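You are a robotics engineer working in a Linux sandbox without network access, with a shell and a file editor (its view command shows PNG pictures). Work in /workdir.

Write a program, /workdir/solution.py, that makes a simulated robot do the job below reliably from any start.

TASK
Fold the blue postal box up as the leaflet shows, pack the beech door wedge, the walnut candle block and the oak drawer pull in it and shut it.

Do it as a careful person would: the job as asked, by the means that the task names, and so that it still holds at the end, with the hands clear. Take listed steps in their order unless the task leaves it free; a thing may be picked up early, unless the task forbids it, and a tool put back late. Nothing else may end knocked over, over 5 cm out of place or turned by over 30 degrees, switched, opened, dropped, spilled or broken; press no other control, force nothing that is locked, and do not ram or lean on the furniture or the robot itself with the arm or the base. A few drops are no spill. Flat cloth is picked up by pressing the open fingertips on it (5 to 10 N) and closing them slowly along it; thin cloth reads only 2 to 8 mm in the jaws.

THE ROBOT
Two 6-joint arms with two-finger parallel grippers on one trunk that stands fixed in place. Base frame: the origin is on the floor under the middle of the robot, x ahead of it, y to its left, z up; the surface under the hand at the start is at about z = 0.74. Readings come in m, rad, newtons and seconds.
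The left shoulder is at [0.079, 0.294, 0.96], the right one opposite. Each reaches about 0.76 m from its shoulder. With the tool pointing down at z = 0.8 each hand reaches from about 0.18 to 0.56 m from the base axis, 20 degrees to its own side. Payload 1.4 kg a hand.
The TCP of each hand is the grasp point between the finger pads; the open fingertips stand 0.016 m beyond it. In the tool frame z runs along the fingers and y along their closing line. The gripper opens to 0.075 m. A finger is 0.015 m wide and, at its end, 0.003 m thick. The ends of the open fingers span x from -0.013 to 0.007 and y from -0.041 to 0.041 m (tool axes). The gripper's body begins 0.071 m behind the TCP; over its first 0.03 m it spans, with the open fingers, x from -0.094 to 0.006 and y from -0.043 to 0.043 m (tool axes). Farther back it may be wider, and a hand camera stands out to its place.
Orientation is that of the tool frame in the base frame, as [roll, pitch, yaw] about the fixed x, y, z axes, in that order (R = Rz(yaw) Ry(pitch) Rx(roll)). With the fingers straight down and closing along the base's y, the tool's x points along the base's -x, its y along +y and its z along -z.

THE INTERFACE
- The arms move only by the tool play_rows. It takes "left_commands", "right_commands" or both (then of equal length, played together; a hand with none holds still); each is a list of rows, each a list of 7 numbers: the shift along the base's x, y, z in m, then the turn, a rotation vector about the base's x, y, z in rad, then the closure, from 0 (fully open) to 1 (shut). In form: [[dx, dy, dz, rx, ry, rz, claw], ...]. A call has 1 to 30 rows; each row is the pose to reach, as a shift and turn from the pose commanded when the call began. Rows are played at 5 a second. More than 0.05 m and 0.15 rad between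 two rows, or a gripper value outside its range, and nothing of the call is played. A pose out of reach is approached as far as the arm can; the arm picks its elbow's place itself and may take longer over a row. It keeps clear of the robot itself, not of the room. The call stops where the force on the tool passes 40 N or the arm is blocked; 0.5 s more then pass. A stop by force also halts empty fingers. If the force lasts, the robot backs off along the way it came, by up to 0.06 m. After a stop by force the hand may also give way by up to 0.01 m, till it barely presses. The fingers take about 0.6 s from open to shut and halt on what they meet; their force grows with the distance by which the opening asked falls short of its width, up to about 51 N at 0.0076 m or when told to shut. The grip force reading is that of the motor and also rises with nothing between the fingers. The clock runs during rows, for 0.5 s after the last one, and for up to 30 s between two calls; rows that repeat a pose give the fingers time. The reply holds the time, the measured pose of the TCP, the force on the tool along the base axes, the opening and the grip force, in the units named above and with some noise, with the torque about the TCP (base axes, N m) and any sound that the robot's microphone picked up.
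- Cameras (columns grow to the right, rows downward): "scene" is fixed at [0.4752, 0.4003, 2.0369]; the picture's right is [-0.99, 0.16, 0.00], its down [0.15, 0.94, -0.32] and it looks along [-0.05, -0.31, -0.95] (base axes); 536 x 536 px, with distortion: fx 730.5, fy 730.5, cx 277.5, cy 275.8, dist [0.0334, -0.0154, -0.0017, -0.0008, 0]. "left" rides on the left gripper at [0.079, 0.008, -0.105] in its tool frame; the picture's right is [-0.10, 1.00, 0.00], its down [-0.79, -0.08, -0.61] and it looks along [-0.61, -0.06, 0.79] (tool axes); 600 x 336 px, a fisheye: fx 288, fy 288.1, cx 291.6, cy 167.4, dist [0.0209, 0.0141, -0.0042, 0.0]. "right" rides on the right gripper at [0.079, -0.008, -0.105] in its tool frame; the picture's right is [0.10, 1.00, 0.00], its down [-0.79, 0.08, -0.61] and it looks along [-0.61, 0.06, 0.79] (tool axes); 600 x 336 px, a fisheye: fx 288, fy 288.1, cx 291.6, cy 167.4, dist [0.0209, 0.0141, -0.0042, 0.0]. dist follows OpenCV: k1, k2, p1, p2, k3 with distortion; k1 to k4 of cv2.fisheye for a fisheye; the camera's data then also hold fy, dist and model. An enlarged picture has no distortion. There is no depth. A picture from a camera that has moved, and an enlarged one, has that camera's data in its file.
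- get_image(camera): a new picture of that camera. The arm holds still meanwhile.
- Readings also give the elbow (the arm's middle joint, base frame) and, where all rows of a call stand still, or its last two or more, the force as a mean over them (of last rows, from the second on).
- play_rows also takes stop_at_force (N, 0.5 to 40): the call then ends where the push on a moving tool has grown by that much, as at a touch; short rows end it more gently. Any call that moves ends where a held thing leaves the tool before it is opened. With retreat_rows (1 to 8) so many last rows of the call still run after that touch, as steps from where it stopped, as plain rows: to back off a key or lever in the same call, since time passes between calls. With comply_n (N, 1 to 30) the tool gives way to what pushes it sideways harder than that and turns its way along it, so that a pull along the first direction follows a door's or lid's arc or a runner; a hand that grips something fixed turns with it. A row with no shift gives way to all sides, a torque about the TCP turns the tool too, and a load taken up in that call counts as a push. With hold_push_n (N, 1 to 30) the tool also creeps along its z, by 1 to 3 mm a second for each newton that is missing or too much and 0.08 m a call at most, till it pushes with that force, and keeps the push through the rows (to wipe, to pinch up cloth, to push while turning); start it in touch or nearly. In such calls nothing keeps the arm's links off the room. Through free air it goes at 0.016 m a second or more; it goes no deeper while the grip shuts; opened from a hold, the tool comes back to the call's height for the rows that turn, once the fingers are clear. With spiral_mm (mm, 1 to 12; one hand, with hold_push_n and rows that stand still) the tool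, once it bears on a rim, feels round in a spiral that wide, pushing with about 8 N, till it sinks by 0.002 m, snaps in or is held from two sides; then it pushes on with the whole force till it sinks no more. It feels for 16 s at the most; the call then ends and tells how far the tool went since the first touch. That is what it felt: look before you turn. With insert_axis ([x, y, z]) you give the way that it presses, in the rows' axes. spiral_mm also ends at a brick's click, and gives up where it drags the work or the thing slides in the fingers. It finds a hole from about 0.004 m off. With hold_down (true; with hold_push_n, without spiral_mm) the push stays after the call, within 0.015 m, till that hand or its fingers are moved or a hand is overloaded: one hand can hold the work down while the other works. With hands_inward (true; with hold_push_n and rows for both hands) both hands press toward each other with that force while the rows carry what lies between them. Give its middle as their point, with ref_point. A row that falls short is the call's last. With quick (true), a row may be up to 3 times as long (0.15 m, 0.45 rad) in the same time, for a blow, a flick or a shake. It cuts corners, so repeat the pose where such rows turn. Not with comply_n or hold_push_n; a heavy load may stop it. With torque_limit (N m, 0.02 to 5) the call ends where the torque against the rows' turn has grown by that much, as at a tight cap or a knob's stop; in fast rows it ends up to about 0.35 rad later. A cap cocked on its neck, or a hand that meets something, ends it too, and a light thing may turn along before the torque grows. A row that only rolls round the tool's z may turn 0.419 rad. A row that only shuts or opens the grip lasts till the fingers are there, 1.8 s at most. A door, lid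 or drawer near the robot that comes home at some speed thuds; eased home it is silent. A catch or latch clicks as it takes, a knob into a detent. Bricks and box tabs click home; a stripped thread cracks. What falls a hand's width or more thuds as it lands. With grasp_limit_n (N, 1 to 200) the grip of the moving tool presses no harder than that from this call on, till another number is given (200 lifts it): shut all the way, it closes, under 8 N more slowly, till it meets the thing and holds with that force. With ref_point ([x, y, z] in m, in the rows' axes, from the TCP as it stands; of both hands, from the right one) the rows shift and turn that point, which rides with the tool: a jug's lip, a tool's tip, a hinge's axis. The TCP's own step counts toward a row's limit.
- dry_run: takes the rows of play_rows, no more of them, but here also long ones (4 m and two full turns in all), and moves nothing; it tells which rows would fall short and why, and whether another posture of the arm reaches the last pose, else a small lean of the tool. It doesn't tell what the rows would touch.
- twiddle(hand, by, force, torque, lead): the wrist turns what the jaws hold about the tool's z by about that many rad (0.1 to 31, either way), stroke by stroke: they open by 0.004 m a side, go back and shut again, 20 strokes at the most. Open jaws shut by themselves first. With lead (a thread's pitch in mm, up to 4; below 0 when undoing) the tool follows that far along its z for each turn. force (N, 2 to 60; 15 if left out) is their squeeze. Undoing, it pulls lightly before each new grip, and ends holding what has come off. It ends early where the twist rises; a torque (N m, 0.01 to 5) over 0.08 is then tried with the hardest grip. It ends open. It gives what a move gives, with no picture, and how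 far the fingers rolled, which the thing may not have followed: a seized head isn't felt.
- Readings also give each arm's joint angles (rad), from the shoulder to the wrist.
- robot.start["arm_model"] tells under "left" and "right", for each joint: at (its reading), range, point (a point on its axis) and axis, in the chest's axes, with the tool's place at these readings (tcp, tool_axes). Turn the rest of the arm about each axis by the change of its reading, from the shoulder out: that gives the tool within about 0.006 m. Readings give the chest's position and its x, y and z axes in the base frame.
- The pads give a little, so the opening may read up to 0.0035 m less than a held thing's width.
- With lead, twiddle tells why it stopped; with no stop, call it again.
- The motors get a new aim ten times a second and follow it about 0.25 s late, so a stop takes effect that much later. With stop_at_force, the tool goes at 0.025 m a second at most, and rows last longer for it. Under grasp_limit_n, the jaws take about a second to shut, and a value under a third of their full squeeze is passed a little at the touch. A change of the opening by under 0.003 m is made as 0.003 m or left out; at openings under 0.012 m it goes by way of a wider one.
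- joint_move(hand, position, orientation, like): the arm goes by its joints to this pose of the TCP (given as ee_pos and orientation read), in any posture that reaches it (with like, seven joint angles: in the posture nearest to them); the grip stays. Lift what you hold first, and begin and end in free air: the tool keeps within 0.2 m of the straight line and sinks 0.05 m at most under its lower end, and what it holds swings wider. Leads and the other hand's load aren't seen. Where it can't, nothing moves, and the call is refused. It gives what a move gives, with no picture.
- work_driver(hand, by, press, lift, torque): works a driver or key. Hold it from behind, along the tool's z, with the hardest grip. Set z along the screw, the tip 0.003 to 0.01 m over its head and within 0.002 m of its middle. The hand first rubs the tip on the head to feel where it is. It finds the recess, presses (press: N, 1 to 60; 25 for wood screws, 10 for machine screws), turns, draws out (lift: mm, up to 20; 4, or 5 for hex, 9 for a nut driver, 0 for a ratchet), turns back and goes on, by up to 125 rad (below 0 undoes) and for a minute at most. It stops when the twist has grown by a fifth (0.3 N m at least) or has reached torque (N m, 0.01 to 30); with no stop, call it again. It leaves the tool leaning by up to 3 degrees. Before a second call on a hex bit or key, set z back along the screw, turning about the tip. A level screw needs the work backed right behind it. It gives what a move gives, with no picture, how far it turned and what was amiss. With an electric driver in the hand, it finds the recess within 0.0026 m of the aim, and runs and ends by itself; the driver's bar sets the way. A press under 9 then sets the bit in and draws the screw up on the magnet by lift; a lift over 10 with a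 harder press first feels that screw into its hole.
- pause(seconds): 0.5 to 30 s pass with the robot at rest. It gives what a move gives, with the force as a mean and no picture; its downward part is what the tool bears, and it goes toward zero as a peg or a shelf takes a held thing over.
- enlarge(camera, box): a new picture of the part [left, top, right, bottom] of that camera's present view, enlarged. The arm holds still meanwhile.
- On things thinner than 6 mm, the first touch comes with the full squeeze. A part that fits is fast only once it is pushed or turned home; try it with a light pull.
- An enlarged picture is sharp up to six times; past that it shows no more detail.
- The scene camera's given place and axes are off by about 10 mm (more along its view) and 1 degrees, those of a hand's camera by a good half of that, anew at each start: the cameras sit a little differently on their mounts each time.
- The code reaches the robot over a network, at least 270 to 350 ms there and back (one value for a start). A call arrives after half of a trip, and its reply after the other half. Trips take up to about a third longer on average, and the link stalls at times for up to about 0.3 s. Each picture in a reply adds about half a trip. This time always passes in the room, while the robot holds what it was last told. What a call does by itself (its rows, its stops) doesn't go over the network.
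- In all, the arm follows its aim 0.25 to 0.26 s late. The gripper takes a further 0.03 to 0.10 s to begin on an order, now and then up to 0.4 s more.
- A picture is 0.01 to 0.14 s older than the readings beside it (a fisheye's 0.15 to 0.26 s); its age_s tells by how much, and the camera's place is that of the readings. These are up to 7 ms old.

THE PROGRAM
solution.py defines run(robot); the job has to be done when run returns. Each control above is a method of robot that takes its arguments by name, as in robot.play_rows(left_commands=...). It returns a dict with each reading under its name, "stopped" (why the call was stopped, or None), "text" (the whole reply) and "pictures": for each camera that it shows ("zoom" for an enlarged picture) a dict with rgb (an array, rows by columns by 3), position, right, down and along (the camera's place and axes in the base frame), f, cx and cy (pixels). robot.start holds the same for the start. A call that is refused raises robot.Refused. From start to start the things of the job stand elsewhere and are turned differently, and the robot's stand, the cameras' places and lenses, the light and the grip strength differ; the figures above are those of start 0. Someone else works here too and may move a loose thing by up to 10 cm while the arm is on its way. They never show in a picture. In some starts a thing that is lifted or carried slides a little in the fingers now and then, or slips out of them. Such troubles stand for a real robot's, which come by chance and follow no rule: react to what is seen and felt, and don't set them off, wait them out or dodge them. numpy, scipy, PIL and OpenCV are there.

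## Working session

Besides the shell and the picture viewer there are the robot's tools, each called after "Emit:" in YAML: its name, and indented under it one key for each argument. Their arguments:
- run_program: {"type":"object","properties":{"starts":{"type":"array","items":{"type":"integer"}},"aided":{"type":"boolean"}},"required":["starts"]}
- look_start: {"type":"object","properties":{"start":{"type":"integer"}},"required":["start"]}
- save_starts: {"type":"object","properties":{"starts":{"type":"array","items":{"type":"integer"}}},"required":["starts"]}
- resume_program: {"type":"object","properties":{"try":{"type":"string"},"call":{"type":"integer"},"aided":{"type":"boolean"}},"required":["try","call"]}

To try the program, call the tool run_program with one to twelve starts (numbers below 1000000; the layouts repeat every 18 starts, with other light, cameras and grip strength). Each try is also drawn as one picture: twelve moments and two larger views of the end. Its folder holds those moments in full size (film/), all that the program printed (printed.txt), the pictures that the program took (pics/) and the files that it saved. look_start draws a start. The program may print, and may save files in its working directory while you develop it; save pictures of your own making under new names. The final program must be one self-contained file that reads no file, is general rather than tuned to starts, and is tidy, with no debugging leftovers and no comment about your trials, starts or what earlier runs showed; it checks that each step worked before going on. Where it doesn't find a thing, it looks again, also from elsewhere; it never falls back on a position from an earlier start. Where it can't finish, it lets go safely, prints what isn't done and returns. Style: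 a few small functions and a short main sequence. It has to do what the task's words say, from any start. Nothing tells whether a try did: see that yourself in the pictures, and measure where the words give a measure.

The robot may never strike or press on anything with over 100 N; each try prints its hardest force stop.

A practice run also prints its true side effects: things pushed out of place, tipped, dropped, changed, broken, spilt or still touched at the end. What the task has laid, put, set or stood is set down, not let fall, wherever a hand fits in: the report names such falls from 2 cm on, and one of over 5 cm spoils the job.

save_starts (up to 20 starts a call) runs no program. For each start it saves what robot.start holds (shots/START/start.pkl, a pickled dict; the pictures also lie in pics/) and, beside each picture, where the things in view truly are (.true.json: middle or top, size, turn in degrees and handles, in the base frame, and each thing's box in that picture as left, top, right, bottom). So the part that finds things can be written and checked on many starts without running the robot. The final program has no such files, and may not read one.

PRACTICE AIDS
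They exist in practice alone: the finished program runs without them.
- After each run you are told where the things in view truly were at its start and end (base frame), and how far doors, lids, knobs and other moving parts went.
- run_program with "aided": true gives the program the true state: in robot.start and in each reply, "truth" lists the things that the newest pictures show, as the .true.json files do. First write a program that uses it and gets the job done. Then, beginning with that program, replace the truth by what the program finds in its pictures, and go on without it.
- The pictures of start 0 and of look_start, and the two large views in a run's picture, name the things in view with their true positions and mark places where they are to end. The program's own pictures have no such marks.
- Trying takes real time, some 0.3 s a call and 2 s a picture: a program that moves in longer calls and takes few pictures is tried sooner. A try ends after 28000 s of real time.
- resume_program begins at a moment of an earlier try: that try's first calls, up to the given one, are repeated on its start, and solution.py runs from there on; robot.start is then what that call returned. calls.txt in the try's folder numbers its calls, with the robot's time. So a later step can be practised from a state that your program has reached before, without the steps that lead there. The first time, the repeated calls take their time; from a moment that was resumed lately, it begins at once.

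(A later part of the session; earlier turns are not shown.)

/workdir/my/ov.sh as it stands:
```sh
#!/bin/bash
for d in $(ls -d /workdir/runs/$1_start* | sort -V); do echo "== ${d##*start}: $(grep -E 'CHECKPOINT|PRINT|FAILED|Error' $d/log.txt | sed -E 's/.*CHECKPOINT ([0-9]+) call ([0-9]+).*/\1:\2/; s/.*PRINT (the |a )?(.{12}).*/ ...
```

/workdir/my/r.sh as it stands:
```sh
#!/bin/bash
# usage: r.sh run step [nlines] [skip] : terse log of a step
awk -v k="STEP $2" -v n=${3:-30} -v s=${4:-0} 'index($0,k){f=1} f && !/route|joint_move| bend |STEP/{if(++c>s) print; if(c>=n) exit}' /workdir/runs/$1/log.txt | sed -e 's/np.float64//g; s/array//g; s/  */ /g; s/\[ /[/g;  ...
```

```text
truly, at the end (base frame, m): blue postal box middle [0.326, -0.197, 0.741], turned 14.0 degrees; beech door wedge middle [0.283, -0.206, 0.757], turned -75.0 degrees; blue postal box inside top [0.326, -0.196, 0.743], turned 14.0 degrees; walnut candle block middle [0.322, -0.159, 0.757], turned 105.0 degrees; oak drawer pull middle [0.376, -0.184, 0.757], turned 104.0 degrees; blue postal box left front ear middle [0.289, -0.287, 0.767], turned to 89.6 degrees (shut 90.0, open 0.0); blue postal box wall top middle [0.345, -0.273, 0.793], turned to 85.1 degrees (shut 90.0, open 0.0); blue postal box front wall middle [0.346, -0.277, 0.767], turned to 89.5 degrees (shut 90.0, open 0.0); blue postal box inner wall middle [0.344, -0.27, 0.768], turned to 94.3 degrees (shut 90.0, open 0.0); blue postal box lid flap middle [0.343, -0.265, 0.765], turned to 84.6 degrees (shut 90.0, open 0.0); blue postal box left side middle [0.242, -0.218, 0.767], turned to 89.7 degrees (shut 90.0, open 0.0); blue postal box right front ear middle [0.401, -0.26, 0.767], turned to 89.6 degrees (shut 90.0, open 0.0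); blue postal box left lid wing middle [0.246, -0.212, 0.769], turned to 92.4 degrees (shut 90.0, open 0.0); blue postal box lid middle [0.325, -0.19, 0.789], turned to 94.8 degrees (shut 90.0, open 0.0); blue postal box right lid wing middle [0.403, -0.173, 0.769], turned to 94.1 degrees (shut 90.0, open 0.0); blue postal box right side middle [0.41, -0.176, 0.767], turned to 89.7 degrees (shut 90.0, open 0.0)
truly, parts that move: blue postal box back wall turns from 90 (shut) to 0 (open) degrees: -0 at the start, -1.3 to 90.5 on the way, 87.7 at the end; blue postal box right side turns from 90 (shut) to 0 (open) degrees: 0 at the start, 0 to 136.1 on the way, 89.7 at the end; blue postal box right back ear turns from 90 (shut) to 0 (open) degrees: 0 at the start, -3.2 to 156.3 on the way, 89.6 at the end; blue postal box left side turns from 90 (shut) to 0 (open) degrees: 0 at the start, 0 to 138 on the way, 89.7 at the end; blue postal box front wall turns from 90 (shut) to 0 (open) degrees: -0 at the start, -1.1 to 91.2 on the way, 89.5 at the end; blue postal box left back ear turns from 90 (shut) to 0 (open) degrees: 0 at the start, -7 to 153 on the way, 89.5 at the end; blue postal box right front ear turns from 90 (shut) to 0 (open) degrees: -0 at the start, -3.3 to 148.6 on the way, 89.6 at the end; blue postal box lid turns from 90 (shut) to 0 (open) degrees: 0 at the start, -2.1 to 94.8 on the way, 94.8 at the end

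start 52: the program ran to its end; ended at 1306 s after 597 calls; force stops 0; side effects: none; picture: runs/084_start52/film.png
truly, at the start (base frame, m): blue postal box middle [0.416, -0.118, 0.741], turned 143.0 degrees; beech door wedge middle [0.653, -0.133, 0.754], turned -117.0 degrees; blue postal box inside top [0.415, -0.119, 0.743], turned 143.0 degrees; walnut candle block middle [0.668, 0.026, 0.754], turned 0.0 degrees; oak drawer pull middle [0.567, 0.131, 0.754], turned -4.0 degrees; blue postal box right front ear middle [0.392, 0.035, 0.741], turned to -0.0 degrees (shut 90.0, open 0.0); blue postal box right back ear middle [0.262, -0.135, 0.741], turned to 0.0 degrees (shut 90.0, open 0.0); blue postal box back wall middle [0.351, -0.203, 0.741], turned to -0.0 degrees (shut 90.0, open 0.0); blue postal box right side middle [0.327, -0.05, 0.741], turned to 0.0 degrees (shut 90.0, open 0.0); blue postal box right lid wing middle [0.206, -0.225, 0.741], turned to 0.0 degrees (shut 90.0, open 0.0); blue postal box lid middle [0.289, -0.284, 0.741], turned to 0.0 degrees (shut 90.0, open 0.0); blue postal box front wall middle [0.481, -0.033, 0.741], turned to -0.0 degrees (shut 90.0, open 0.0); blue postal box wall top middle [0.499, -0.01, 0.741], turned to -0.0 degrees (shut 90.0, open 0.0); blue postal box inner wall middle [0.516, 0.013, 0.741], turned to -0.0 degrees (shut 90.0, open 0.0); blue postal box left back ear middle [0.44, -0.271, 0.741], turned to 0.0 degrees (shut 90.0, open 0.0); blue postal box left side middle [0.505, -0.186, 0.741], turned to 0.0 degrees (shut 90.0, open 0.0)
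truly, at the end (base frame, m): blue postal box middle [0.445, -0.12, 0.741], turned -180.0 degrees; blue postal box inside top [0.445, -0.122, 0.743], turned -180.0 degrees; blue postal box right back ear middle [0.387, -0.199, 0.767], turned to 89.5 degrees (shut 90.0, open 0.0); blue postal box back wall middle [0.446, -0.203, 0.767], turned to 87.7 degrees (shut 90.0, open 0.0); blue postal box right lid wing middle [0.365, -0.125, 0.769], turned to 96.0 degrees (shut 90.0, open 0.0); blue postal box right side middle [0.358, -0.121, 0.767], turned to 89.7 degrees (shut 90.0, open 0.0); blue postal box left back ear middle [0.504, -0.198, 0.767], turned to 89.8 degrees (shut 90.0, open 0.0); blue postal box lid middle [0.445, -0.127, 0.789], turned to 94.8 degrees (shut 90.0, open 0.0)
truly, parts that move: blue postal box right front ear turns from 90 (shut) to 0 (open) degrees: -0 at the start, -8.5 to 157.1 on the way, 89.6 at the end; blue postal box right back ear turns from 90 (shut) to 0 (open) degrees: 0 at the start, -8.5 to 157.6 on the way, 89.5 at the end; blue postal box back wall turns from 90 (shut) to 0 (open) degrees: -0 at the start, -1.3 to 90.5 on the way, 87.7 at the end; blue postal box right side turns from 90 (shut) to 0 (open) degrees: 0 at the start, 0 to 138.7 on the way, 89.7 at the end; blue postal box right lid wing turns from 90 (shut) to 0 (open) degrees: 0 at the start, 0 to 162.3 on the way, 96 at the end; blue postal box lid turns from 90 (shut) to 0 (open) degrees: 0 at the start, -0.2 to 94.8 on the way, 94.8 at the end; blue postal box front wall turns from 90 (shut) to 0 (open) degrees: -0 at the start, -0.9 to 90.4 on the way, 89.5 at the end; blue postal box wall top turns from 90 (shut) to 0 (open) degrees: -0 at the start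, -0.8 to 97.2 on the way, 80.6 at the end

start 53: the program ran to its end; ended at 1308 s after 582 calls; force stops 1, the hardest at 40 N; side effects: none; picture: runs/084_start53/film.png
truly, at the start (base frame, m): blue postal box middle [0.345, -0.17, 0.741], turned 138.0 degrees; beech door wedge middle [0.683, -0.159, 0.754], turned 18.0 degrees; blue postal box inside top [0.344, -0.171, 0.743], turned 138.0 degrees; walnut candle block middle [0.635, -0.013, 0.754], turned 158.0 degrees; oak drawer pull middle [0.592, 0.133, 0.754], turned -166.0 degrees; blue postal box right front ear middle [0.334, -0.015, 0.741], turned to -0.0 degrees (shut 90.0, open 0.0); blue postal box back wall middle [0.273, -0.25, 0.741], turned to -0.0 degrees (shut 90.0, open 0.0); blue postal box left back ear middle [0.356, -0.324, 0.741], turned to 0.0 degrees (shut 90.0, open 0.0); blue postal box left side middle [0.428, -0.245, 0.741], turned to 0.0 degrees (shut 90.0, open 0.0); blue postal box right back ear middle [0.19, -0.174, 0.741], turned to 0.0 degrees (shut 90.0, open 0.0); blue postal box lid middle [0.205, -0.325, 0.741], turned to 0.0 degrees (shut 90.0, open 0.0); blue postal box inner wall middle [0.455, -0.048, 0.741], turned to -0.0 degrees (shut 90.0, open 0.0); blue postal box right side middle [0.262, -0.095, 0.741], turned to 0.0 degrees (shut 90.0, open 0.0); blue postal box wall top middle [0.436, -0.069, 0.741], turned to -0.0 degrees (shut 90.0, open 0.0); blue postal box front wall middle [0.417, -0.09, 0.741], turned to -0.0 degrees (shut 90.0, open 0.0); blue postal box left lid wing middle [0.278, -0.396, 0.741], turned to 0.0 degrees (shut 90.0, open 0.0)
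truly, at the end (base frame, m): blue postal box middle [0.444, -0.147, 0.741], turned -172.0 degrees; blue postal box inside top [0.444, -0.148, 0.743], turned -172.0 degrees; blue postal box right back ear middle [0.397, -0.233, 0.767], turned to 89.5 degrees (shut 90.0, open 0.0); blue postal box back wall middle [0.455, -0.229, 0.767], turned to 87.7 degrees (shut 90.0, open 0.0); blue postal box right lid wing middle [0.364, -0.163, 0.769], turned to 93.3 degrees (shut 90.0, open 0.0); blue postal box right side middle [0.358, -0.159, 0.767], turned to 89.7 degrees (shut 90.0, open 0.0); blue postal box lid middle [0.445, -0.154, 0.789], turned to 94.8 degrees (shut 90.0, open 0.0); blue postal box left back ear middle [0.512, -0.216, 0.767], turned to 89.6 degrees (shut 90.0, open 0.0); box leaflet middle [0.663, -0.421, 0.873], turned -130.0 degrees
truly, parts that move: blue postal box right front ear turns from 90 (shut) to 0 (open) degrees: -0 at the start, -6.9 to 156.9 on the way, 89.6 at the end; blue postal box back wall turns from 90 (shut) to 0 (open) degrees: -0 at the start, -1.8 to 90.5 on the way, 87.7 at the end; blue postal box left back ear turns from 90 (shut) to 0 (open) degrees: 0 at the start, -3.7 to 155.7 on the way, 89.6 at the end; blue postal box left side turns from 90 (shut) to 0 (open) degrees: 0 at the start, 0 to 136.4 on the way, 88.8 at the end; blue postal box right back ear turns from 90 (shut) to 0 (open) degrees: 0 at the start, -6.9 to 156.6 on the way, 89.5 at the end; blue postal box lid turns from 90 (shut) to 0 (open) degrees: 0 at the start, -0.9 to 94.8 on the way, 94.8 at the end; blue postal box inner wall turns from 90 (shut) to 0 (open) degrees: -0 at the start, -0 to 110.3 on the way, 98.8 at the end; blue postal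 box right side turns from 90 (shut) to 0 (open) degrees: 0 at the start, 0 to 137.9 on the way, 89.7 at the end

start 55: the program ran to its end; ended at 1177 s after 518 calls; force stops 1, the hardest at 40 N; side effects: none; picture: runs/084_start55/film.png
truly, at the start (base frame, m): blue postal box middle [0.38, -0.143, 0.741], turned 101.0 degrees; beech door wedge middle [0.633, 0.01, 0.754], turned -156.0 degrees; blue postal box inside top [0.378, -0.144, 0.743], turned 101.0 degrees; walnut candle block middle [0.5, 0.126, 0.754], turned -155.0 degrees; oak drawer pull middle [0.536, 0.276, 0.754], turned -110.0 degrees; blue postal box right back ear middle [0.255, -0.053, 0.741], turned to 0.0 degrees (shut 90.0, open 0.0); blue postal box back wall middle [0.274, -0.163, 0.741], turned to -0.0 degrees (shut 90.0, open 0.0); blue postal box right side middle [0.359, -0.033, 0.741], turned to 0.0 degrees (shut 90.0, open 0.0); blue postal box right lid wing middle [0.152, -0.082, 0.741], turned to 0.0 degrees (shut 90.0, open 0.0); blue postal box lid middle [0.174, -0.181, 0.741], turned to 0.0 degrees (shut 90.0, open 0.0); blue postal box right front ear middle [0.465, -0.013, 0.741], turned to -0.0 degrees (shut 90.0, open 0.0); blue postal box left back ear middle [0.295, -0.273, 0.741], turned to 0.0 degrees (shut 90.0, open 0.0); blue postal box left lid wing middle [0.19, -0.282, 0.741], turned to 0.0 degrees (shut 90.0, open 0.0); blue postal box left side middle [0.4, -0.254, 0.741], turned to 0.0 degrees (shut 90.0, open 0.0); blue postal box front wall middle [0.485, -0.124, 0.741], turned to -0.0 degrees (shut 90.0, open 0.0); blue postal box wall top middle [0.514, -0.118, 0.741], turned to -0.0 degrees (shut 90.0, open 0.0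)
truly, at the end (base frame, m): blue postal box middle [0.39, 0.007, 0.741], turned -179.0 degrees; blue postal box inside top [0.39, 0.005, 0.743], turned -179.0 degrees
truly, parts that move: blue postal box right back ear turns from 90 (shut) to 0 (open) degrees: 0 at the start, -10.1 to 156.3 on the way, 89.5 at the end; blue postal box back wall turns from 90 (shut) to 0 (open) degrees: -0 at the start, -0.8 to 90.5 on the way, 87.7 at the end; blue postal box right side turns from 90 (shut) to 0 (open) degrees: 0 at the start, 0 to 139.5 on the way, 90.4 at the end; blue postal box right lid wing turns from 90 (shut) to 0 (open) degrees: 0 at the start, 0 to 160.6 on the way, 93.5 at the end; blue postal box lid turns from 90 (shut) to 0 (open) degrees: 0 at the start, -0.5 to 94.8 on the way, 94.8 at the end; blue postal box right front ear turns from 90 (shut) to 0 (open) degrees: -0 at the start, -10.1 to 150.1 on the way, 89.6 at the end; blue postal box left back ear turns from 90 (shut) to 0 (open) degrees: 0 at the start, -2.9 to 157.8 on the way, 89.5 at the end; blue postal box left lid wing turns from 90 (shut) to 0 (open) degrees: 0 at the start, 0 to 158.7 on the way, 92.4 at the end

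start 56: the program ran to its end; ended at 1376 s after 604 calls; force stops 0; side effects: none; picture: runs/084_start56/film.png
truly, at the start (base frame, m): blue postal box middle [0.459, -0.03, 0.741], turned 140.0 degrees; beech door wedge middle [0.726, -0.023, 0.754], turned -10.0 degrees; blue postal box inside top [0.458, -0.031, 0.743], turned 140.0 degrees; walnut candle block middle [0.742, 0.121, 0.754], turned -53.0 degrees; oak drawer pull middle [0.644, 0.191, 0.754], turned -111.0 degrees; blue postal box lid flap middle [0.26, -0.263, 0.741], turned to 0.0 degrees (shut 90.0, open 0.0); blue postal box right side middle [0.373, 0.043, 0.741], turned to 0.0 degrees (shut 90.0, open 0.0); blue postal box right front ear middle [0.443, 0.125, 0.741], turned to -0.0 degrees (shut 90.0, open 0.0); blue postal box left lid wing middle [0.398, -0.257, 0.741], turned to 0.0 degrees (shut 90.0, open 0.0); blue postal box right back ear middle [0.304, -0.038, 0.741], turned to 0.0 degrees (shut 90.0, open 0.0); blue postal box lid middle [0.323, -0.189, 0.741], turned to 0.0 degrees (shut 90.0, open 0.0); blue postal box front wall middle [0.528, 0.052, 0.741], turned to -0.0 degrees (shut 90.0, open 0.0); blue postal box wall top middle [0.547, 0.074, 0.741], turned to -0.0 degrees (shut 90.0, open 0.0); blue postal box inner wall middle [0.565, 0.096, 0.741], turned to -0.0 degrees (shut 90.0, open 0.0); blue postal box back wall middle [0.389, -0.111, 0.741], turned to -0.0 degrees (shut 90.0, open 0.0); blue postal box right lid wing middle [0.244, -0.126, 0.741], turned to 0.0 degrees (shut 90.0, open 0.0)
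truly, at the end (base frame, m): blue postal box middle [0.359, -0.12, 0.741], turned 178.0 degrees; blue postal box inside top [0.359, -0.122, 0.743], turned 178.0 degrees; blue postal box right back ear middle [0.298, -0.197, 0.767], turned to 89.5 degrees (shut 90.0, open 0.0); blue postal box back wall middle [0.356, -0.203, 0.767], turned to 87.7 degrees (shut 90.0, open 0.0); blue postal box lid middle [0.359, -0.127, 0.789], turned to 94.8 degrees (shut 90.0, open 0.0); blue postal box right lid wing middle [0.277, -0.123, 0.769], turned to 91.9 degrees (shut 90.0, open 0.0); blue postal box right side middle [0.272, -0.118, 0.767], turned to 89.7 degrees (shut 90.0, open 0.0)
truly, parts that move: blue postal box lid flap turns from 90 (shut) to 0 (open) degrees: 0 at the start, 0 to 107.6 on the way, 84.9 at the end; blue postal box right side turns from 90 (shut) to 0 (open) degrees: 0 at the start, 0 to 138.9 on the way, 89.7 at the end; blue postal box right front ear turns from 90 (shut) to 0 (open) degrees: -0 at the start, -8.8 to 157.8 on the way, 89.6 at the end; blue postal box left lid wing turns from 90 (shut) to 0 (open) degrees: 0 at the start, 0 to 160.6 on the way, 95.3 at the end; blue postal box right back ear turns from 90 (shut) to 0 (open) degrees: 0 at the start, -8.8 to 156.9 on the way, 89.5 at the end; blue postal box lid turns from 90 (shut) to 0 (open) degrees: 0 at the start, -0.6 to 94.8 on the way, 94.8 at the end; blue postal box front wall turns from 90 (shut) to 0 (open) degrees: -0 at the start, -0.1 to 90.5 on the way, 89.5 at the end; blue postal box wall top turns from 90 (shut) to 0 (open) degrees: -0 at the start, -0.1 to 96.8 on the way, 80.3 at the end

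start 58: the program ran to its end; ended at 1349 s after 621 calls; force stops 0; side effects: post box lid is still touched; post box left dust is still touched; picture: runs/084_start58/film.png
truly, at the start (base frame, m): blue postal box middle [0.365, 0.216, 0.741], turned -168.0 degrees; beech door wedge middle [0.561, 0.518, 0.754], turned -9.0 degrees; blue postal box inside top [0.365, 0.215, 0.743], turned -168.0 degrees; walnut candle block middle [0.432, 0.48, 0.754], turned -143.0 degrees; oak drawer pull middle [0.32, 0.482, 0.754], turned -32.0 degrees; blue postal box inner wall middle [0.33, 0.377, 0.741], turned to -0.0 degrees (shut 90.0, open 0.0); blue postal box right lid wing middle [0.311, -0.013, 0.741], turned to 0.0 degrees (shut 90.0, open 0.0); blue postal box wall top middle [0.336, 0.349, 0.741], turned to -0.0 degrees (shut 90.0, open 0.0); blue postal box right back ear middle [0.278, 0.088, 0.741], turned to 0.0 degrees (shut 90.0, open 0.0); blue postal box front wall middle [0.342, 0.321, 0.741], turned to -0.0 degrees (shut 90.0, open 0.0); blue postal box right front ear middle [0.233, 0.298, 0.741], turned to -0.0 degrees (shut 90.0, open 0.0); blue postal box lid middle [0.41, 0.012, 0.741], turned to 0.0 degrees (shut 90.0, open 0.0); blue postal box back wall middle [0.388, 0.112, 0.741], turned to -0.0 degrees (shut 90.0, open 0.0); blue postal box left front ear middle [0.452, 0.345, 0.741], turned to -0.0 degrees (shut 90.0, open 0.0); blue postal box right side middle [0.255, 0.193, 0.741], turned to -0.0 degrees (shut 90.0, open 0.0); blue postal box lid flap middle [0.43, -0.083, 0.741], turned to 0.0 degrees (shut 90.0, open 0.0)
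truly, at the end (base frame, m): blue postal box middle [0.327, 0.34, 0.741], turned 127.0 degrees; beech door wedge middle [0.342, 0.287, 0.757], turned -143.0 degrees; blue postal box inside top [0.326, 0.339, 0.743], turned 127.0 degrees; walnut candle block middle [0.285, 0.307, 0.757], turned 37.0 degrees; oak drawer pull middle [0.281, 0.365, 0.757], turned -141.0 degrees; blue postal box wall top middle [0.389, 0.388, 0.793], turned to 80.6 degrees (shut 90.0, open 0.0); blue postal box left side middle [0.38, 0.271, 0.767], turned to 89.2 degrees (shut 90.0, open 0.0); blue postal box left back ear middle [0.3, 0.246, 0.767], turned to 90.4 degrees (shut 90.0, open 0.0); blue postal box front wall middle [0.392, 0.39, 0.767], turned to 89.5 degrees (shut 90.0, open 0.0); blue postal box inner wall middle [0.386, 0.385, 0.768], turned to 98.5 degrees (shut 90.0, open 0.0); blue postal box right front ear middle [0.354, 0.433, 0.768], turned to 89.6 degrees (shut 90.0, open 0.0); blue postal box left front ear middle [0.424, 0.342, 0.767], turned to 89.6 degrees (shut 90.0, open 0.0); blue postal box left lid wing middle [0.267, 0.204, 0.86], turned to 122.7 degrees (shut 90.0, open 0.0); blue postal box back wall middle [0.248, 0.28, 0.761], turned to 48.5 degrees (shut 90.0, open 0.0); blue postal box right side middle [0.274, 0.409, 0.767], turned to 88.7 degrees (shut 90.0, open 0.0); blue postal box lid middle [0.212, 0.253, 0.851], turned to 19.6 degrees (shut 90.0, open 0.0)
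truly, parts that move: blue postal box inner wall turns from 90 (shut) to 0 (open) degrees: -0 at the start, -0.1 to 111.1 on the way, 98.5 at the end; blue postal box right lid wing turns from 90 (shut) to 0 (open) degrees: 0 at the start, 0 to 158.3 on the way, 92.8 at the end; blue postal box wall top turns from 90 (shut) to 0 (open) degrees: -0 at the start, -0.2 to 96.7 on the way, 80.6 at the end; blue postal box right back ear turns from 90 (shut) to 0 (open) degrees: 0 at the start, -2.1 to 157.3 on the way, 91.7 at the end; blue postal box front wall turns from 90 (shut) to 0 (open) degrees: -0 at the start, -0.9 to 90.9 on the way, 89.5 at the end; blue postal box right front ear turns from 90 (shut) to 0 (open) degrees: -0 at the start, -2.1 to 156.9 on the way, 89.6 at the end; blue postal box lid turns from 90 (shut) to 0 (open) degrees: 0 at the start, -1.9 to 40.7 on the way, 19.6 at the end; blue postal box back wall turns from 90 (shut) to 0 (open) degrees: -0 at the start, -1.2 to 90.6 on the way, 48.5 at the end
```

```bash
cd /workdir; my/ov.sh 084
```

```text
== 39: 0:56 1:134 2:211 3:233 4:279 5:397 6:430 7:448 8:477 9:495 10:525 
== 42: 0:55 1:138 2:201 !front wall d 3:237 !inner wall's 4:376 5:499 6:532 7:550 8:569 9:613 10:655 
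== 46: 0:56 1:120 2:182 3:206 4:261 5:346 6:379 7:397 8:415 9:446 10:476 
== 47: 0:55 1:117 2:193 !front wall d !front wall d !front wall d !front wall d 3:400 4:444 !panel doesn' !panel doesn' !panel doesn' !panel doesn' !panel doesn' 5:687 6:720 7:794 8:837 9:867 !box isn't to !box isn't to !box isn't to !box isn't to !box isn't to !box 
== 48: 0:54 1:135 2:216 3:245 4:302 5:411 6:444 7:462 8:517 9:559 10:624 
== 49: 0:55 1:119 2:211 3:247 4:303 !hands have n !hands have n !hands have n 5:603 6:651 7:684 8:712 9:730 10:771 
== 50: 0:55 1:128 2:239 3:267 4:306 5:402 !hands have n 6:468 7:501 8:519 !box has been 9:579 10:610 
== 52: 0:54 1:140 2:222 !front wall d 3:311 4:353 5:461 6:494 7:512 8:530 9:561 10:591 
== 53: 0:55 1:152 2:261 3:283 4:338 5:459 6:478 7:496 8:528 9:546 10:576 
== 55: 0:55 1:116 2:185 3:221 4:264 5:368 6:402 7:420 8:452 9:470 10:512 
== 56: 0:56 1:118 2:247 3:270 4:312 5:421 6:454 7:495 8:538 9:567 10:598 
== 58: 0:55 1:141 2:235 3:271 4:311 5:452 6:485 7:503 8:521 9:540 !box isn't to !box isn't to !box has been !box has been !box has been !box has been !box has been FAILED 
```

```bash
cd /workdir; my/r.sh 084_start47 10 60 0 170; echo ------; my/r.sh 084_start58 10 60 0 170
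```

```text
[867] plan ['back'] 0.011 right p[30. 291. 107.] cam 8 lean 34 to 117
[870] look 0.73 0.1s moved 4 err 0.1 2.9 0.2 flap:+3 | 
[872] at [33 182 167] off [3 -5 4] F [-5 3 -1] w0 rim=84 inner=95 lid=2 box=(379, -233, 152)
[873] at [31 78 192] off [1 -4 2] F [-6 1 0] w0 rim=85 inner=94 lid=6
[874] at [30 51 152] off [0 -1 1] F [-1 2 3] w28 rim=86 back=90 lid=22
[875] at [32 63 94] off [2 0 4] F [0 -2 4] w73 inner=93 lid=40 bE-=90
[876] at [32 64 84] off [2 -1 4] F [0 0 4] w73 lid=44
[877] at [32 64 71] off [2 -1 4] F [-1 0 5] w73 lid=52
[878] at [31 61 66] off [1 -1 3] F [-1 3 3] w73 lid=57
[880] at [31 -141 57] off [6 -14 -16] F [12 -5 -2] w9 rim=94 inner=87 back=68 lid=30 flap=50? bE+=90 side-=90 bE-=88 box=(404, -183, 154.0, 17)
[881] at [33 -136 55] off [8 -31 -16] F [15 -9 -2] w9 inner=86 back=88 bE-=90 box=(403, -185, 155.0, 15)
[881] at [30 55 59] off [0 3 -1] F [-1 6 3] w73 
[882] at [34 -127 53] off [9 -38 -18] F [16 -11 -2] w9 back=90 box=(400, -191, 155.0, 15)
[882] at [29 62 57] off [-1 11 -5] F [0 7 -5] w72 
[883] at [34 -121 53] off [9 -44 -18] F [17 -15 -1] w9 box=(397, -196, 155.0, 15)
[883] at [30 69 57] off [0 17 -10] F [-2 8 -5] w72 
[884] at [33 -114 54] off [8 -46 -17] F [16 -16 0] w9 box=(395, -200, 156.0, 15)
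[884] at [29 73 60] off [-1 22 -12] F [-1 10 -6] w72 
[885] at [33 -112 55] off [8 -46 -16] F [14 -16 0] w9 box=(394, -203, 156.0, 15)
[885] at [28 75 64] off [-2 24 -13] F [-1 10 -5] w72 
[886] at [39 -110 45] off [8 -43 -22] F [-17 -8 -2] w9 box=(389, -203, 156.0, 15)
[886] at [31 76 60] off [1 24 -12] F [-2 11 3] w72 
[887] at [33 -109 44] off [14 -43 -23] F [17 -13 -1] w9 rim=93 inner=88 box=(391, -203, 154.0, 13)
[887] at [31 76 52] off [1 24 -13] F [0 10 5] w72 
[888] at [35 -111 41] off [4 -45 -26] F [-15 -7 -4] w9 box=(391, -203, 155.0, 12)
[888] at [31 78 45] off [1 26 -17] F [0 11 5] w72 
[889] at [35 -109 41] off [10 -42 -26] F [17 -12 -4] w9 rim=92 inner=89 box=(391, -203, 155.0, 10)
[889] at [29 79 42] off [-1 27 -21] F [-1 10 7] w72 
[890] at [30 -141 91] off [5 -9 -12] F [-15 4 -3] w9 rim=93 inner=88 back=53 lid=25 bE-=87 box=(404, -185, 154.0, 18)
[891] at [21 68 15] off [-9 14 -23] F [3 -1 9] w73 back=52 box=(403, -185, 153.0, 18)
[894] PRINT the box isn't to be seen
[895] TEXT ["left hand out of reach, approached as far as the arm can: row 1 (row 1: the arm can't take that pose from this posture; short by 0.0 m and 0.07 rad)"]
[903] PRINT the box isn't to be seen
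[906] PRINT the box isn't to be seen
[909] PRINT the box isn't to be seen
[912] PRINT the box isn't to be seen
[915] PRINT the box isn't to be seen
[918] PRINT the box isn't to be seen
[918] FAILED shutting the lid
------
[540] plan ['back'] 0.018 right p[-0. 284. 115.] cam 0 lean 31 to 90
[543] look 0.75 0.1s moved 3 err -0.7 -3.9 0.0 | 
[545] at [1 177 167] off [1 -6 3] F [0 0 -4] w0 back=61 lid=2
[546] at [2 74 190] off [2 -6 1] F [9 4 -2] w0 back=89 lid=6
[547] at [3 51 147] off [3 -1 -1] F [-1 2 4] w29 back=91 lid=11 box=(412, 77, -178)
[548] at [3 68 89] off [3 5 0] F [0 1 3] w73 lid=20 box=(412, 79, -177)
[549] at [2 72 78] off [2 6 -1] F [-1 0 4] w73 box=(412, 80, -177)
[550] at [1 68 70] off [1 7 1] F [0 4 6] w73 lid=28
[551] at [-1 61 66] off [-1 6 1] F [6 5 2] w73 lid=39 box=(412, 81, -177)
[553] at [-1 -126 72] off [-1 0 0] F [-1 -2 -4] w0 inner=98.5 lid=38 box=(423, 87, 177)
[554] at [0 -107 69] off [0 -1 0] F [7 -3 2] w0 lid=39 box=(422, 90, 178)
[554] at [-5 52 65] off [-5 1 3] F [8 5 3] w73 
[555] at [-2 -92 70] off [-2 -2 0] F [6 -6 2] w0 lid=38 flap=57 box=(423, 91, 178)
[555] at [-4 52 65] off [-4 0 5] F [-2 5 8] w73 
[556] at [-2 -78 70] off [-2 -1 0] F [6 -7 1] w0 lid=32 flap=74 box=(423, 94, 177)
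[556] at [-5 53 66] off [-5 1 8] F [-1 5 9] w73 
[557] at [-2 -69 70] off [-2 -1 0] F [7 -7 1] w0 lid=28 flap=85 box=(424, 96, 177)
[557] at [-5 53 68] off [-5 1 13] F [-1 5 9] w73 
[558] at [-2 -66 70] off [-2 0 1] F [5 -7 0] w0 lid=27 flap=88
[558] at [-5 52 67] off [-5 1 16] F [-1 7 10] w73 
[559] at [-2 -65 65] off [-8 2 -1] F [-9 -4 -2] w0 flap=96 box=(423, 99, 178)
[559] at [-5 51 65] off [-5 -1 23] F [0 7 13] w73 
[560] at [-9 -62 70] off [-3 4 4] F [6 -3 1] w0 rim=80.6 back=83 lid=23 box=(426, 126, 174)
[560] at [0 51 31] off [0 -1 -3] F [-1 -1 2] w73 
[561] at [1 -55 69] off [-5 11 3] F [-7 1 -1] w0 back=56 lid=24 box=(421, 145, 177)
[561] at [2 59 17] off [2 7 -14] F [-2 1 8] w73 
[562] at [-6 -54 70] off [-6 13 5] F [8 0 1] w0 
[562] at [3 59 17] off [3 7 -15] F [-2 2 12] w73 
[563] at [0 -130 102] off [0 2 1] F [1 2 -4] w0 
[564] at [3 61 16] off [3 7 -21] F [-8 -7 3] w72 back=57 lid=23
[567] PRINT the box isn't to be seen
[574] PRINT the box isn't to be seen
[577] LOOK 0.18 0.1s moved 16 err 0.9 99.0 -0.3 | back=53? lid=20? flap=57? box=(421, 146, 178)
[577] plan ['back'] 0.014 right p[-30. 95. 37.] cam 0 lean 31 to 90
[581] LOOK 0.25 0.1s moved 99 err -7.6 1.4 -0.8 back:+48 lid:+74 wing-:-3 | back=45 lid=18
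[581] PRINT the box has been moved
[587] look 0.71 0.0s moved 9 err 0.1 -0.6 -0.2 | 
[587] plan ['back'] 0.016 right p[30. 95. 29.] cam 0 lean 31 to 90
[591] LOOK 0.45 0.1s moved 52 err 3.1 -1.1 0.4 back:+36 lid:+67 wing-:-3 | back=62 lid=20 box=(412, 190, 173)
[591] PRINT the box has been moved
[597] look 0.61 0.1s moved 3 err 0.3 -0.4 0.1 | back=54? lid=21? flap=56? box=(412, 191, 173)
[597] plan ['back'] 0.017 right p[30. 95. 31.] cam 0 lean 31 to 90
[601] LOOK 0.38 0.1s moved 56 err 2.1 -1.5 0.2 back:+42 lid:+68 wing-:-3 bE-:+5 | back=62 lid=20 box=(402, 240, 169)
[601] PRINT the box has been moved
[607] LOOK 0.61 0.1s moved 2 err 0.2 0.5 0.2 back:+58 lid:+71 flap:+30 | back=45 lid=18 box=(402, 241, 169)
[607] plan ['back'] 0.014 right p[-0. 95. 28.] cam -17 lean 42 to 42
[611] LOOK 0.40 0.1s moved 52 err -1.6 0.1 0.2 back:+44 lid:+70 wing-:-3 | back=60 lid=19 bE-=91 box=(388, 287, 163)
[611] PRINT the box has been moved
[616] LOOK 0.47 0.1s moved 3 err 1.2 1.2 0.1 lid:+70 flap:+30 | back=53? lid=18
[616] plan ['back'] 0.015 right p[-0. 95. 30.] cam 180 lean 31 to 90
[621] LOOK 0.64 0.1s moved 179 err -2.0 4.4 90.4 back:+46 lid:+65 wing-:-30 | back=48 lid=20 wing-=123 bE-=90 box=(327, 340, 127)
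[621] PRINT the box has been moved
[621] FAILED shutting the lid
```

```bash
cd /workdir; cat src/m_lid.py; cat src/n_main.py; wc -l src/*.py
```

```text
# ---------------------------------------------------------------- the back wall and the lid

SHUT = {"back": rad(88), "lid": rad(93), "flap": rad(86), "wing+": rad(92), "wing-": rad(92)}


def lid_height(box):
    """How far the lid's end stands over the table."""
    return box.crease("flap")[2, 3]


class Closer:
    """The hand that takes the lid over, leaning back; places are those of its front finger, from the back wall's crease."""

    def __init__(self, yaw, pitch, along):
        self.R, self.along, self.cost = leaning(yaw, 0, rad(31)) @ about(1, pitch), along, abs(pitch) / 150 + abs(along) / 30

    def stroke(self, box, points, widths=0, pushes=(0, 0, 0)):
        return stroke(box.crease("back"), self.R, np.array(points) + self.along * Y + corner_drop(self.R) * Z, widths, pushes, 0.07, -X)

    def lifting(self, box, angles, width, back=0, pull=0):
        """The jaws stand astride the flap and take the lid's end up."""
        angles, back = np.broadcast_arrays(np.atleast_1d(angles), back)
        R = about(1, -0.6 * angles) @ self.R
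        points = arc(0.204, angles, self.along) - R[:, :, 2] * (0.018 + back[:, None])
        return stroke(box.crease("back"), R, points, width, arc(pull, angles + 0.6), 0.08)

    def entering(self, box):
        """Comes down over the flap's edge, and goes on along the flap."""
        R = about(1, -0.6 * box.angles["back"]) @ self.R
        edge = apply(inv(box.crease("back")) @ box.crease("flap"), arc(depth("flap"), box.angles["flap"], self.along))
        return chain(stroke(box.crease("back"), R, edge - np.outer([0.028, 0], R[:, 2]), 0.036), self.lifting(box, box.angles["back"], 0.036))

    def freeing(self, box):
        return self.lifting(box, rad(32), 0.036, [0, 0, 0, 0.045])

    def raising(self, box):
        """From under the lid's end to the back wall, which it pushes upright."""
        low = np.clip(1e3 * lid_height(box) - 16, 30, 70)
        points = np.array([[235, 0, low + 5], [200, 0, low], [175, 0, low + 15], [150, 0, 110], [95, 0, 150], [45, 0, 150],
                           [20, 0, 100], [3, 0, 45], [3, 0, 45]]) / 1e3
        return self.stroke(box, points, 0, np.outer([0, 0, 1, 1, 1, 1.5, 2.5, 4, 4], -X))

    def leaving(self, box):
        return self.stroke(box, np.array([[30, 0, 70], [80, 0, 120], [150, 0, 140], [175, 0, 165]]) / 1e3)

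    def pushing(self, box, angles, offset=0):
        """Behind the lid, with the back wall and the lid together bent so far."""
        angles = np.atleast_1d(angles)
        r = np.interp(angles, rad([45, 75, 100, 135, 145, 180]), [0.158, 0.138, 0.135, 0.074, 0.061, 0.058])
        points = arc(0.051, np.minimum(angles, np.pi / 2)) + arc(r, angles) + arc(0.004, angles - np.pi / 2)
        return self.stroke(box, points - np.outer(np.interp(angles, rad([45, 75]), [0.018, 0]), Z) + offset,
                           np.interp(angles, rad([100, 135]), [0, 0.073]), arc(np.interp(angles, rad([110, 135]), [1.5, 0]), angles + np.pi / 2))

    def on_lid(self, box, x, z, pushes=(0, 0, 0)):
        """The front finger is on the lid, and the other one behind the back wall."""
        return self.stroke(box, [x, 0, z], 0.073, pushes)


CLOSERS = [Closer(*how) for how in product((np.pi / 2, -np.pi / 2), rad([0, 15, -15, 30, -30]), (0, 0.03, -0.03))]


def back_task(box):
    holds = presses([[u, v, CARD] for v in (0.02, -0.01) for u in (0, 0.025, -0.025)])
    return Task([Work([c.entering(box), c.lifting(box, rad([35, 68]), 0.02), c.freeing(box),
                       c.raising(box), c.leaving(box)], holds, -HOLD * Z, c.cost, c) for c in CLOSERS], family("back"), [{"back": a} for a in rad([30, 60, 90])], 0.003)


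def break_back(bench, arm, closer):
    """Takes the lid's end up by the flap, so that it stays off the table."""
    box, start = bench.box, bench.box.angles["back"]
    bench.do(arm, closer.entering(box), hold=HOLD)
    bench.expect("back", rad(24), rad(-2), rad(50))
    bench.hands.grip(arm, 0)
    bench.do(arm, closer.lifting(box, np.linspace(start, rad(68), 8)[1:], 0, pull=2), hold=HOLD)
    bench.hands.wait(3)
    bench.do(arm, closer.lifting(box, rad([60, 50, 40, 32]), 0), hold=HOLD)
    bench.do(arm, closer.freeing(box), hold=HOLD)
    bench.look(arm)


def raise_back(bench):
    """Pushes the back wall upright, and lets it come back to where it rests."""
    if bench.box.angles["back"] < rad(15) and bench.box.angles["flap"] < rad(30):
        nip_up(bench, bench.plan(nip_task(bench.box, "flap")))
    plan = bench.plan(back_task(bench.box))
    arm, closer = plan.arm, plan.work.how
    bench.begin(plan)
    if bench.box.angles["back"] < rad(15):
        break_back(bench, arm, closer)
    if lid_height(bench.box) > 0.05:
        bench.do(arm, closer.raising(bench.box), hold=HOLD)
        bench.expect("back", rad(40), rad(10), rad(60))
        bench.hands.wait(2)
        bench.do(arm, closer.leaving(bench.box), hold=HOLD)
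    bench.end(plan)
    if bench.box.angles["back"] < rad(28):
        raise Failed("the back wall doesn't stay up")


class Tucker:
    """The hand that leans out over the front wall; places are those of its upper finger, from that wall's crease."""

    def __init__(self, R, along):
        self.leant, self.steep, self.along = R, about(1, rad(22) - np.arctan2(-R[0, 2], -R[2, 2])) @ R, along

    def stroke(self, box, x, z, width=0, push=0, aside=0, steep=True):
        R = self.steep if steep else self.leant
        return stroke(box.crease("front"), R, np.array([x, self.along + aside, z]) + corner_drop(R) * Z, width, -push * X, 0.08, -X)

    def holding(self, box):
        """The jaws' ends stand astride the wall's top corner."""
        return self.stroke(box, -0.006, 0.0535, 0.01, steep=False)

    def leaving(self, box):
        return chain(*(self.stroke(box, x, z, 0.02, steep=False) for x, z in ((-0.003, 0.064), (0.03, 0.07))), self.stroke(box, 0.045, 0.07))

    def retreating(self, box):
        return chain(self.stroke(box, 0.005, 0.075), self.stroke(box, 0.05, 0.1))


def shut_task(box):
    tuckers = [Tucker(leaning(yaw, 0, lean) @ about(1, pitch), along) for along, lean, pitch, yaw
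               in product((0, 0.025, -0.025), rad([42, 35]), rad([0, 15, -15, 30, -30]), rad([90, -90]))]
    holds = np.array([tucker.holding(box).poses[0] for tucker in tuckers])
    later = np.array([chain(tucker.leaving(box), tucker.retreating(box)).poses for tucker in tuckers])
    return Task([Work([c.pushing(box, box.angles["back"] + box.angles["lid"], [0.04, 0, 0]), c.pushing(box, rad([75, 100, 120, 135, 156, 180]))],
                      holds, -HOLD * Z, c.cost, c, later) for c in CLOSERS],
                family("back"), [{"back": a, "lid": b} for a, b in rad([[60, 0], [90, 0], [90, 22], [90, 45]])], 0.003)


def lower_lid(bench, arm, closer):
    """Takes the lid over till the flap hangs just before the front wall; gives how much higher the hand has to aim."""
    box, offset = bench.box, np.zeros(3)
    for angles in np.array_split(np.linspace(box.angles["back"] + box.angles["lid"], rad(135), 10), 4):
        bench.do(arm, closer.pushing(box, angles), hold=HOLD)
    for point in np.array([[-47, 0, 96], [-48, 0, 86], [-52, 0, 83]]) / 1e3:
        bench.do(arm, closer.on_lid(box, *(point + offset)[::2]), hold=HOLD)
        offset += 0.7 * (point - bench.place(arm, "back", -1)) * [1, 0, 1]
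        if offset[2] < -0.028:
            raise Failed("the lid doesn't go down")
    return offset[2]


def tuck_flap(bench, arm, closer, tucker, offset):
    """One hand pushes the flap in behind the front wall, then the other one presses the lid down; tells whether it gave way."""
    box, other = bench.box, bench.hands.other(arm)
    for x, push in ((0.024, 0), (0.008, 2), (-0.005, 3), (-0.013, 3.5), (-0.015, 4)):
        bench.do_both({other: tucker.stroke(box, x, 0.068, 0, push), arm: closer.on_lid(box, -0.061, 0.079 + offset, -X)})
        offset += 0.6 * (0.079 - bench.place(arm, "back", -1)[2])
    for z, press, aside in ((0.073, 1, 0.006), (0.066, 4, -0.006), (0.063, 7, 0.006), (0.063, 10, 0)):
        bench.do_both({other: tucker.stroke(box, -0.015, 0.064, 0, 4, aside), arm: closer.on_lid(box, -0.061, z + offset, -X - press * Z)})
    down = bench.place(arm, "back", -1)[2] < 0.069
    if not down:
        bench.do(arm, closer.on_lid(box, -0.061, 0.085))
    bench.do(other, tucker.retreating(box))
    return down


def shut_lid(bench):
    plan = bench.plan(shut_task(bench.box))
    bench.begin(plan, 0.01)
    arm, closer, other = plan.arm, plan.work.how, bench.hands.other(plan.arm)
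    hold = inv(bench.box.crease("front")) @ plan.hold
    tucker, sprung_open = Tucker(hold[:3, :3], hold[1, 3]), [{"back": a, "lid": b} for a in rad(np.arange(40, 68, 2)) for b in rad(np.arange(30, 64, 2.5))]
    bench.guesses = sprung_open
    offset = lower_lid(bench, arm, closer)
    bench.hands.grip(other, 0.02)
    bench.do(other, tucker.leaving(bench.box))
    for _ in range(3):
        if tuck_flap(bench, arm, closer, tucker, offset):
            bench.do(arm, closer.on_lid(bench.box, -0.059, 0.054, -14 * Z))
            bench.box, bench.guesses = bench.box.folded(SHUT), [SHUT, SHUT | {"flap": rad(26)}]
            bench.look(other)
            if bench.box.angles["flap"] > rad(60):
                break
            bench.do(arm, closer.on_lid(bench.box, -0.061, 0.082))
        bench.do(other, tucker.stroke(bench.box, 0.05, 0.07))
    bench.hands.wait(4)
    bench.do(arm, chain(closer.on_lid(bench.box, -0.055, 0.065), closer.on_lid(bench.box, -0.02, 0.13)))
    bench.guesses = [SHUT] + sprung_open
    bench.look(other)
    if bench.box.angles["back"] + bench.box.angles["lid"] < rad(172):
        raise Failed("the lid doesn't stay shut")


# ---------------------------------------------------------------- the job

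STEPS = [("finding the things", calibrate),
         ("folding the side walls up", lambda bench: fold_each(bench, ["side+", "side-"], nip_task, nip_up)),
         ("folding the ears in", lambda bench: fold_each(bench, [name for name in NAMES if "ear" in name], ear_task, fold_ear)),
         ("folding the front wall up", raise_front),
         ("rolling the inner wall in", roll_front),
         ("folding the wings and the flap up", lambda bench: fold_each(bench, ["wing+", "wing-", "flap"], nip_task, nip_up)),
         ("folding the back wall up", raise_back),
         ("packing the drawer pull", partial(pack, "oak")),
         ("packing the door wedge", partial(pack, "beech")),
         ("packing the candle block", partial(pack, "walnut")),
         ("shutting the lid", shut_lid)]


def attempt(bench, step, tries=7):
    """Does a step; where it goes wrong, lets go, looks again and starts it over. Tells whether it got done."""
    for k in range(tries):
        bench.whim = 0.012 if k else 0.001
        try:
            if k:
                bench.let_go()
            if k and step is not calibrate:
                bench.look()
            step(bench)
            return True
        except (Failed, bench.hands.robot.Refused) as trouble:
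            print(trouble)
    return False


def run(robot):
    bench = Bench(robot)
    left = list(dropwhile(lambda step: attempt(bench, step[1]), STEPS))
    with suppress(Failed, robot.Refused):
        bench.let_go()
    print("Not done: " + ", ".join(what for what, _ in left) if left else "The box is folded, packed and shut.")
   105 src/a_base.py
   149 src/b_arm.py
    61 src/c_cam.py
   112 src/d_box.py
   159 src/dev.py
   321 src/e_see.py
   161 src/f_move.py
    62 src/g_shape.py
   176 src/h_plan.py
   218 src/i_bench.py
   119 src/j_setup.py
   453 src/k_fold.py
   271 src/l_pack.py
   185 src/m_lid.py
    39 src/n_main.py
  2591 total
```

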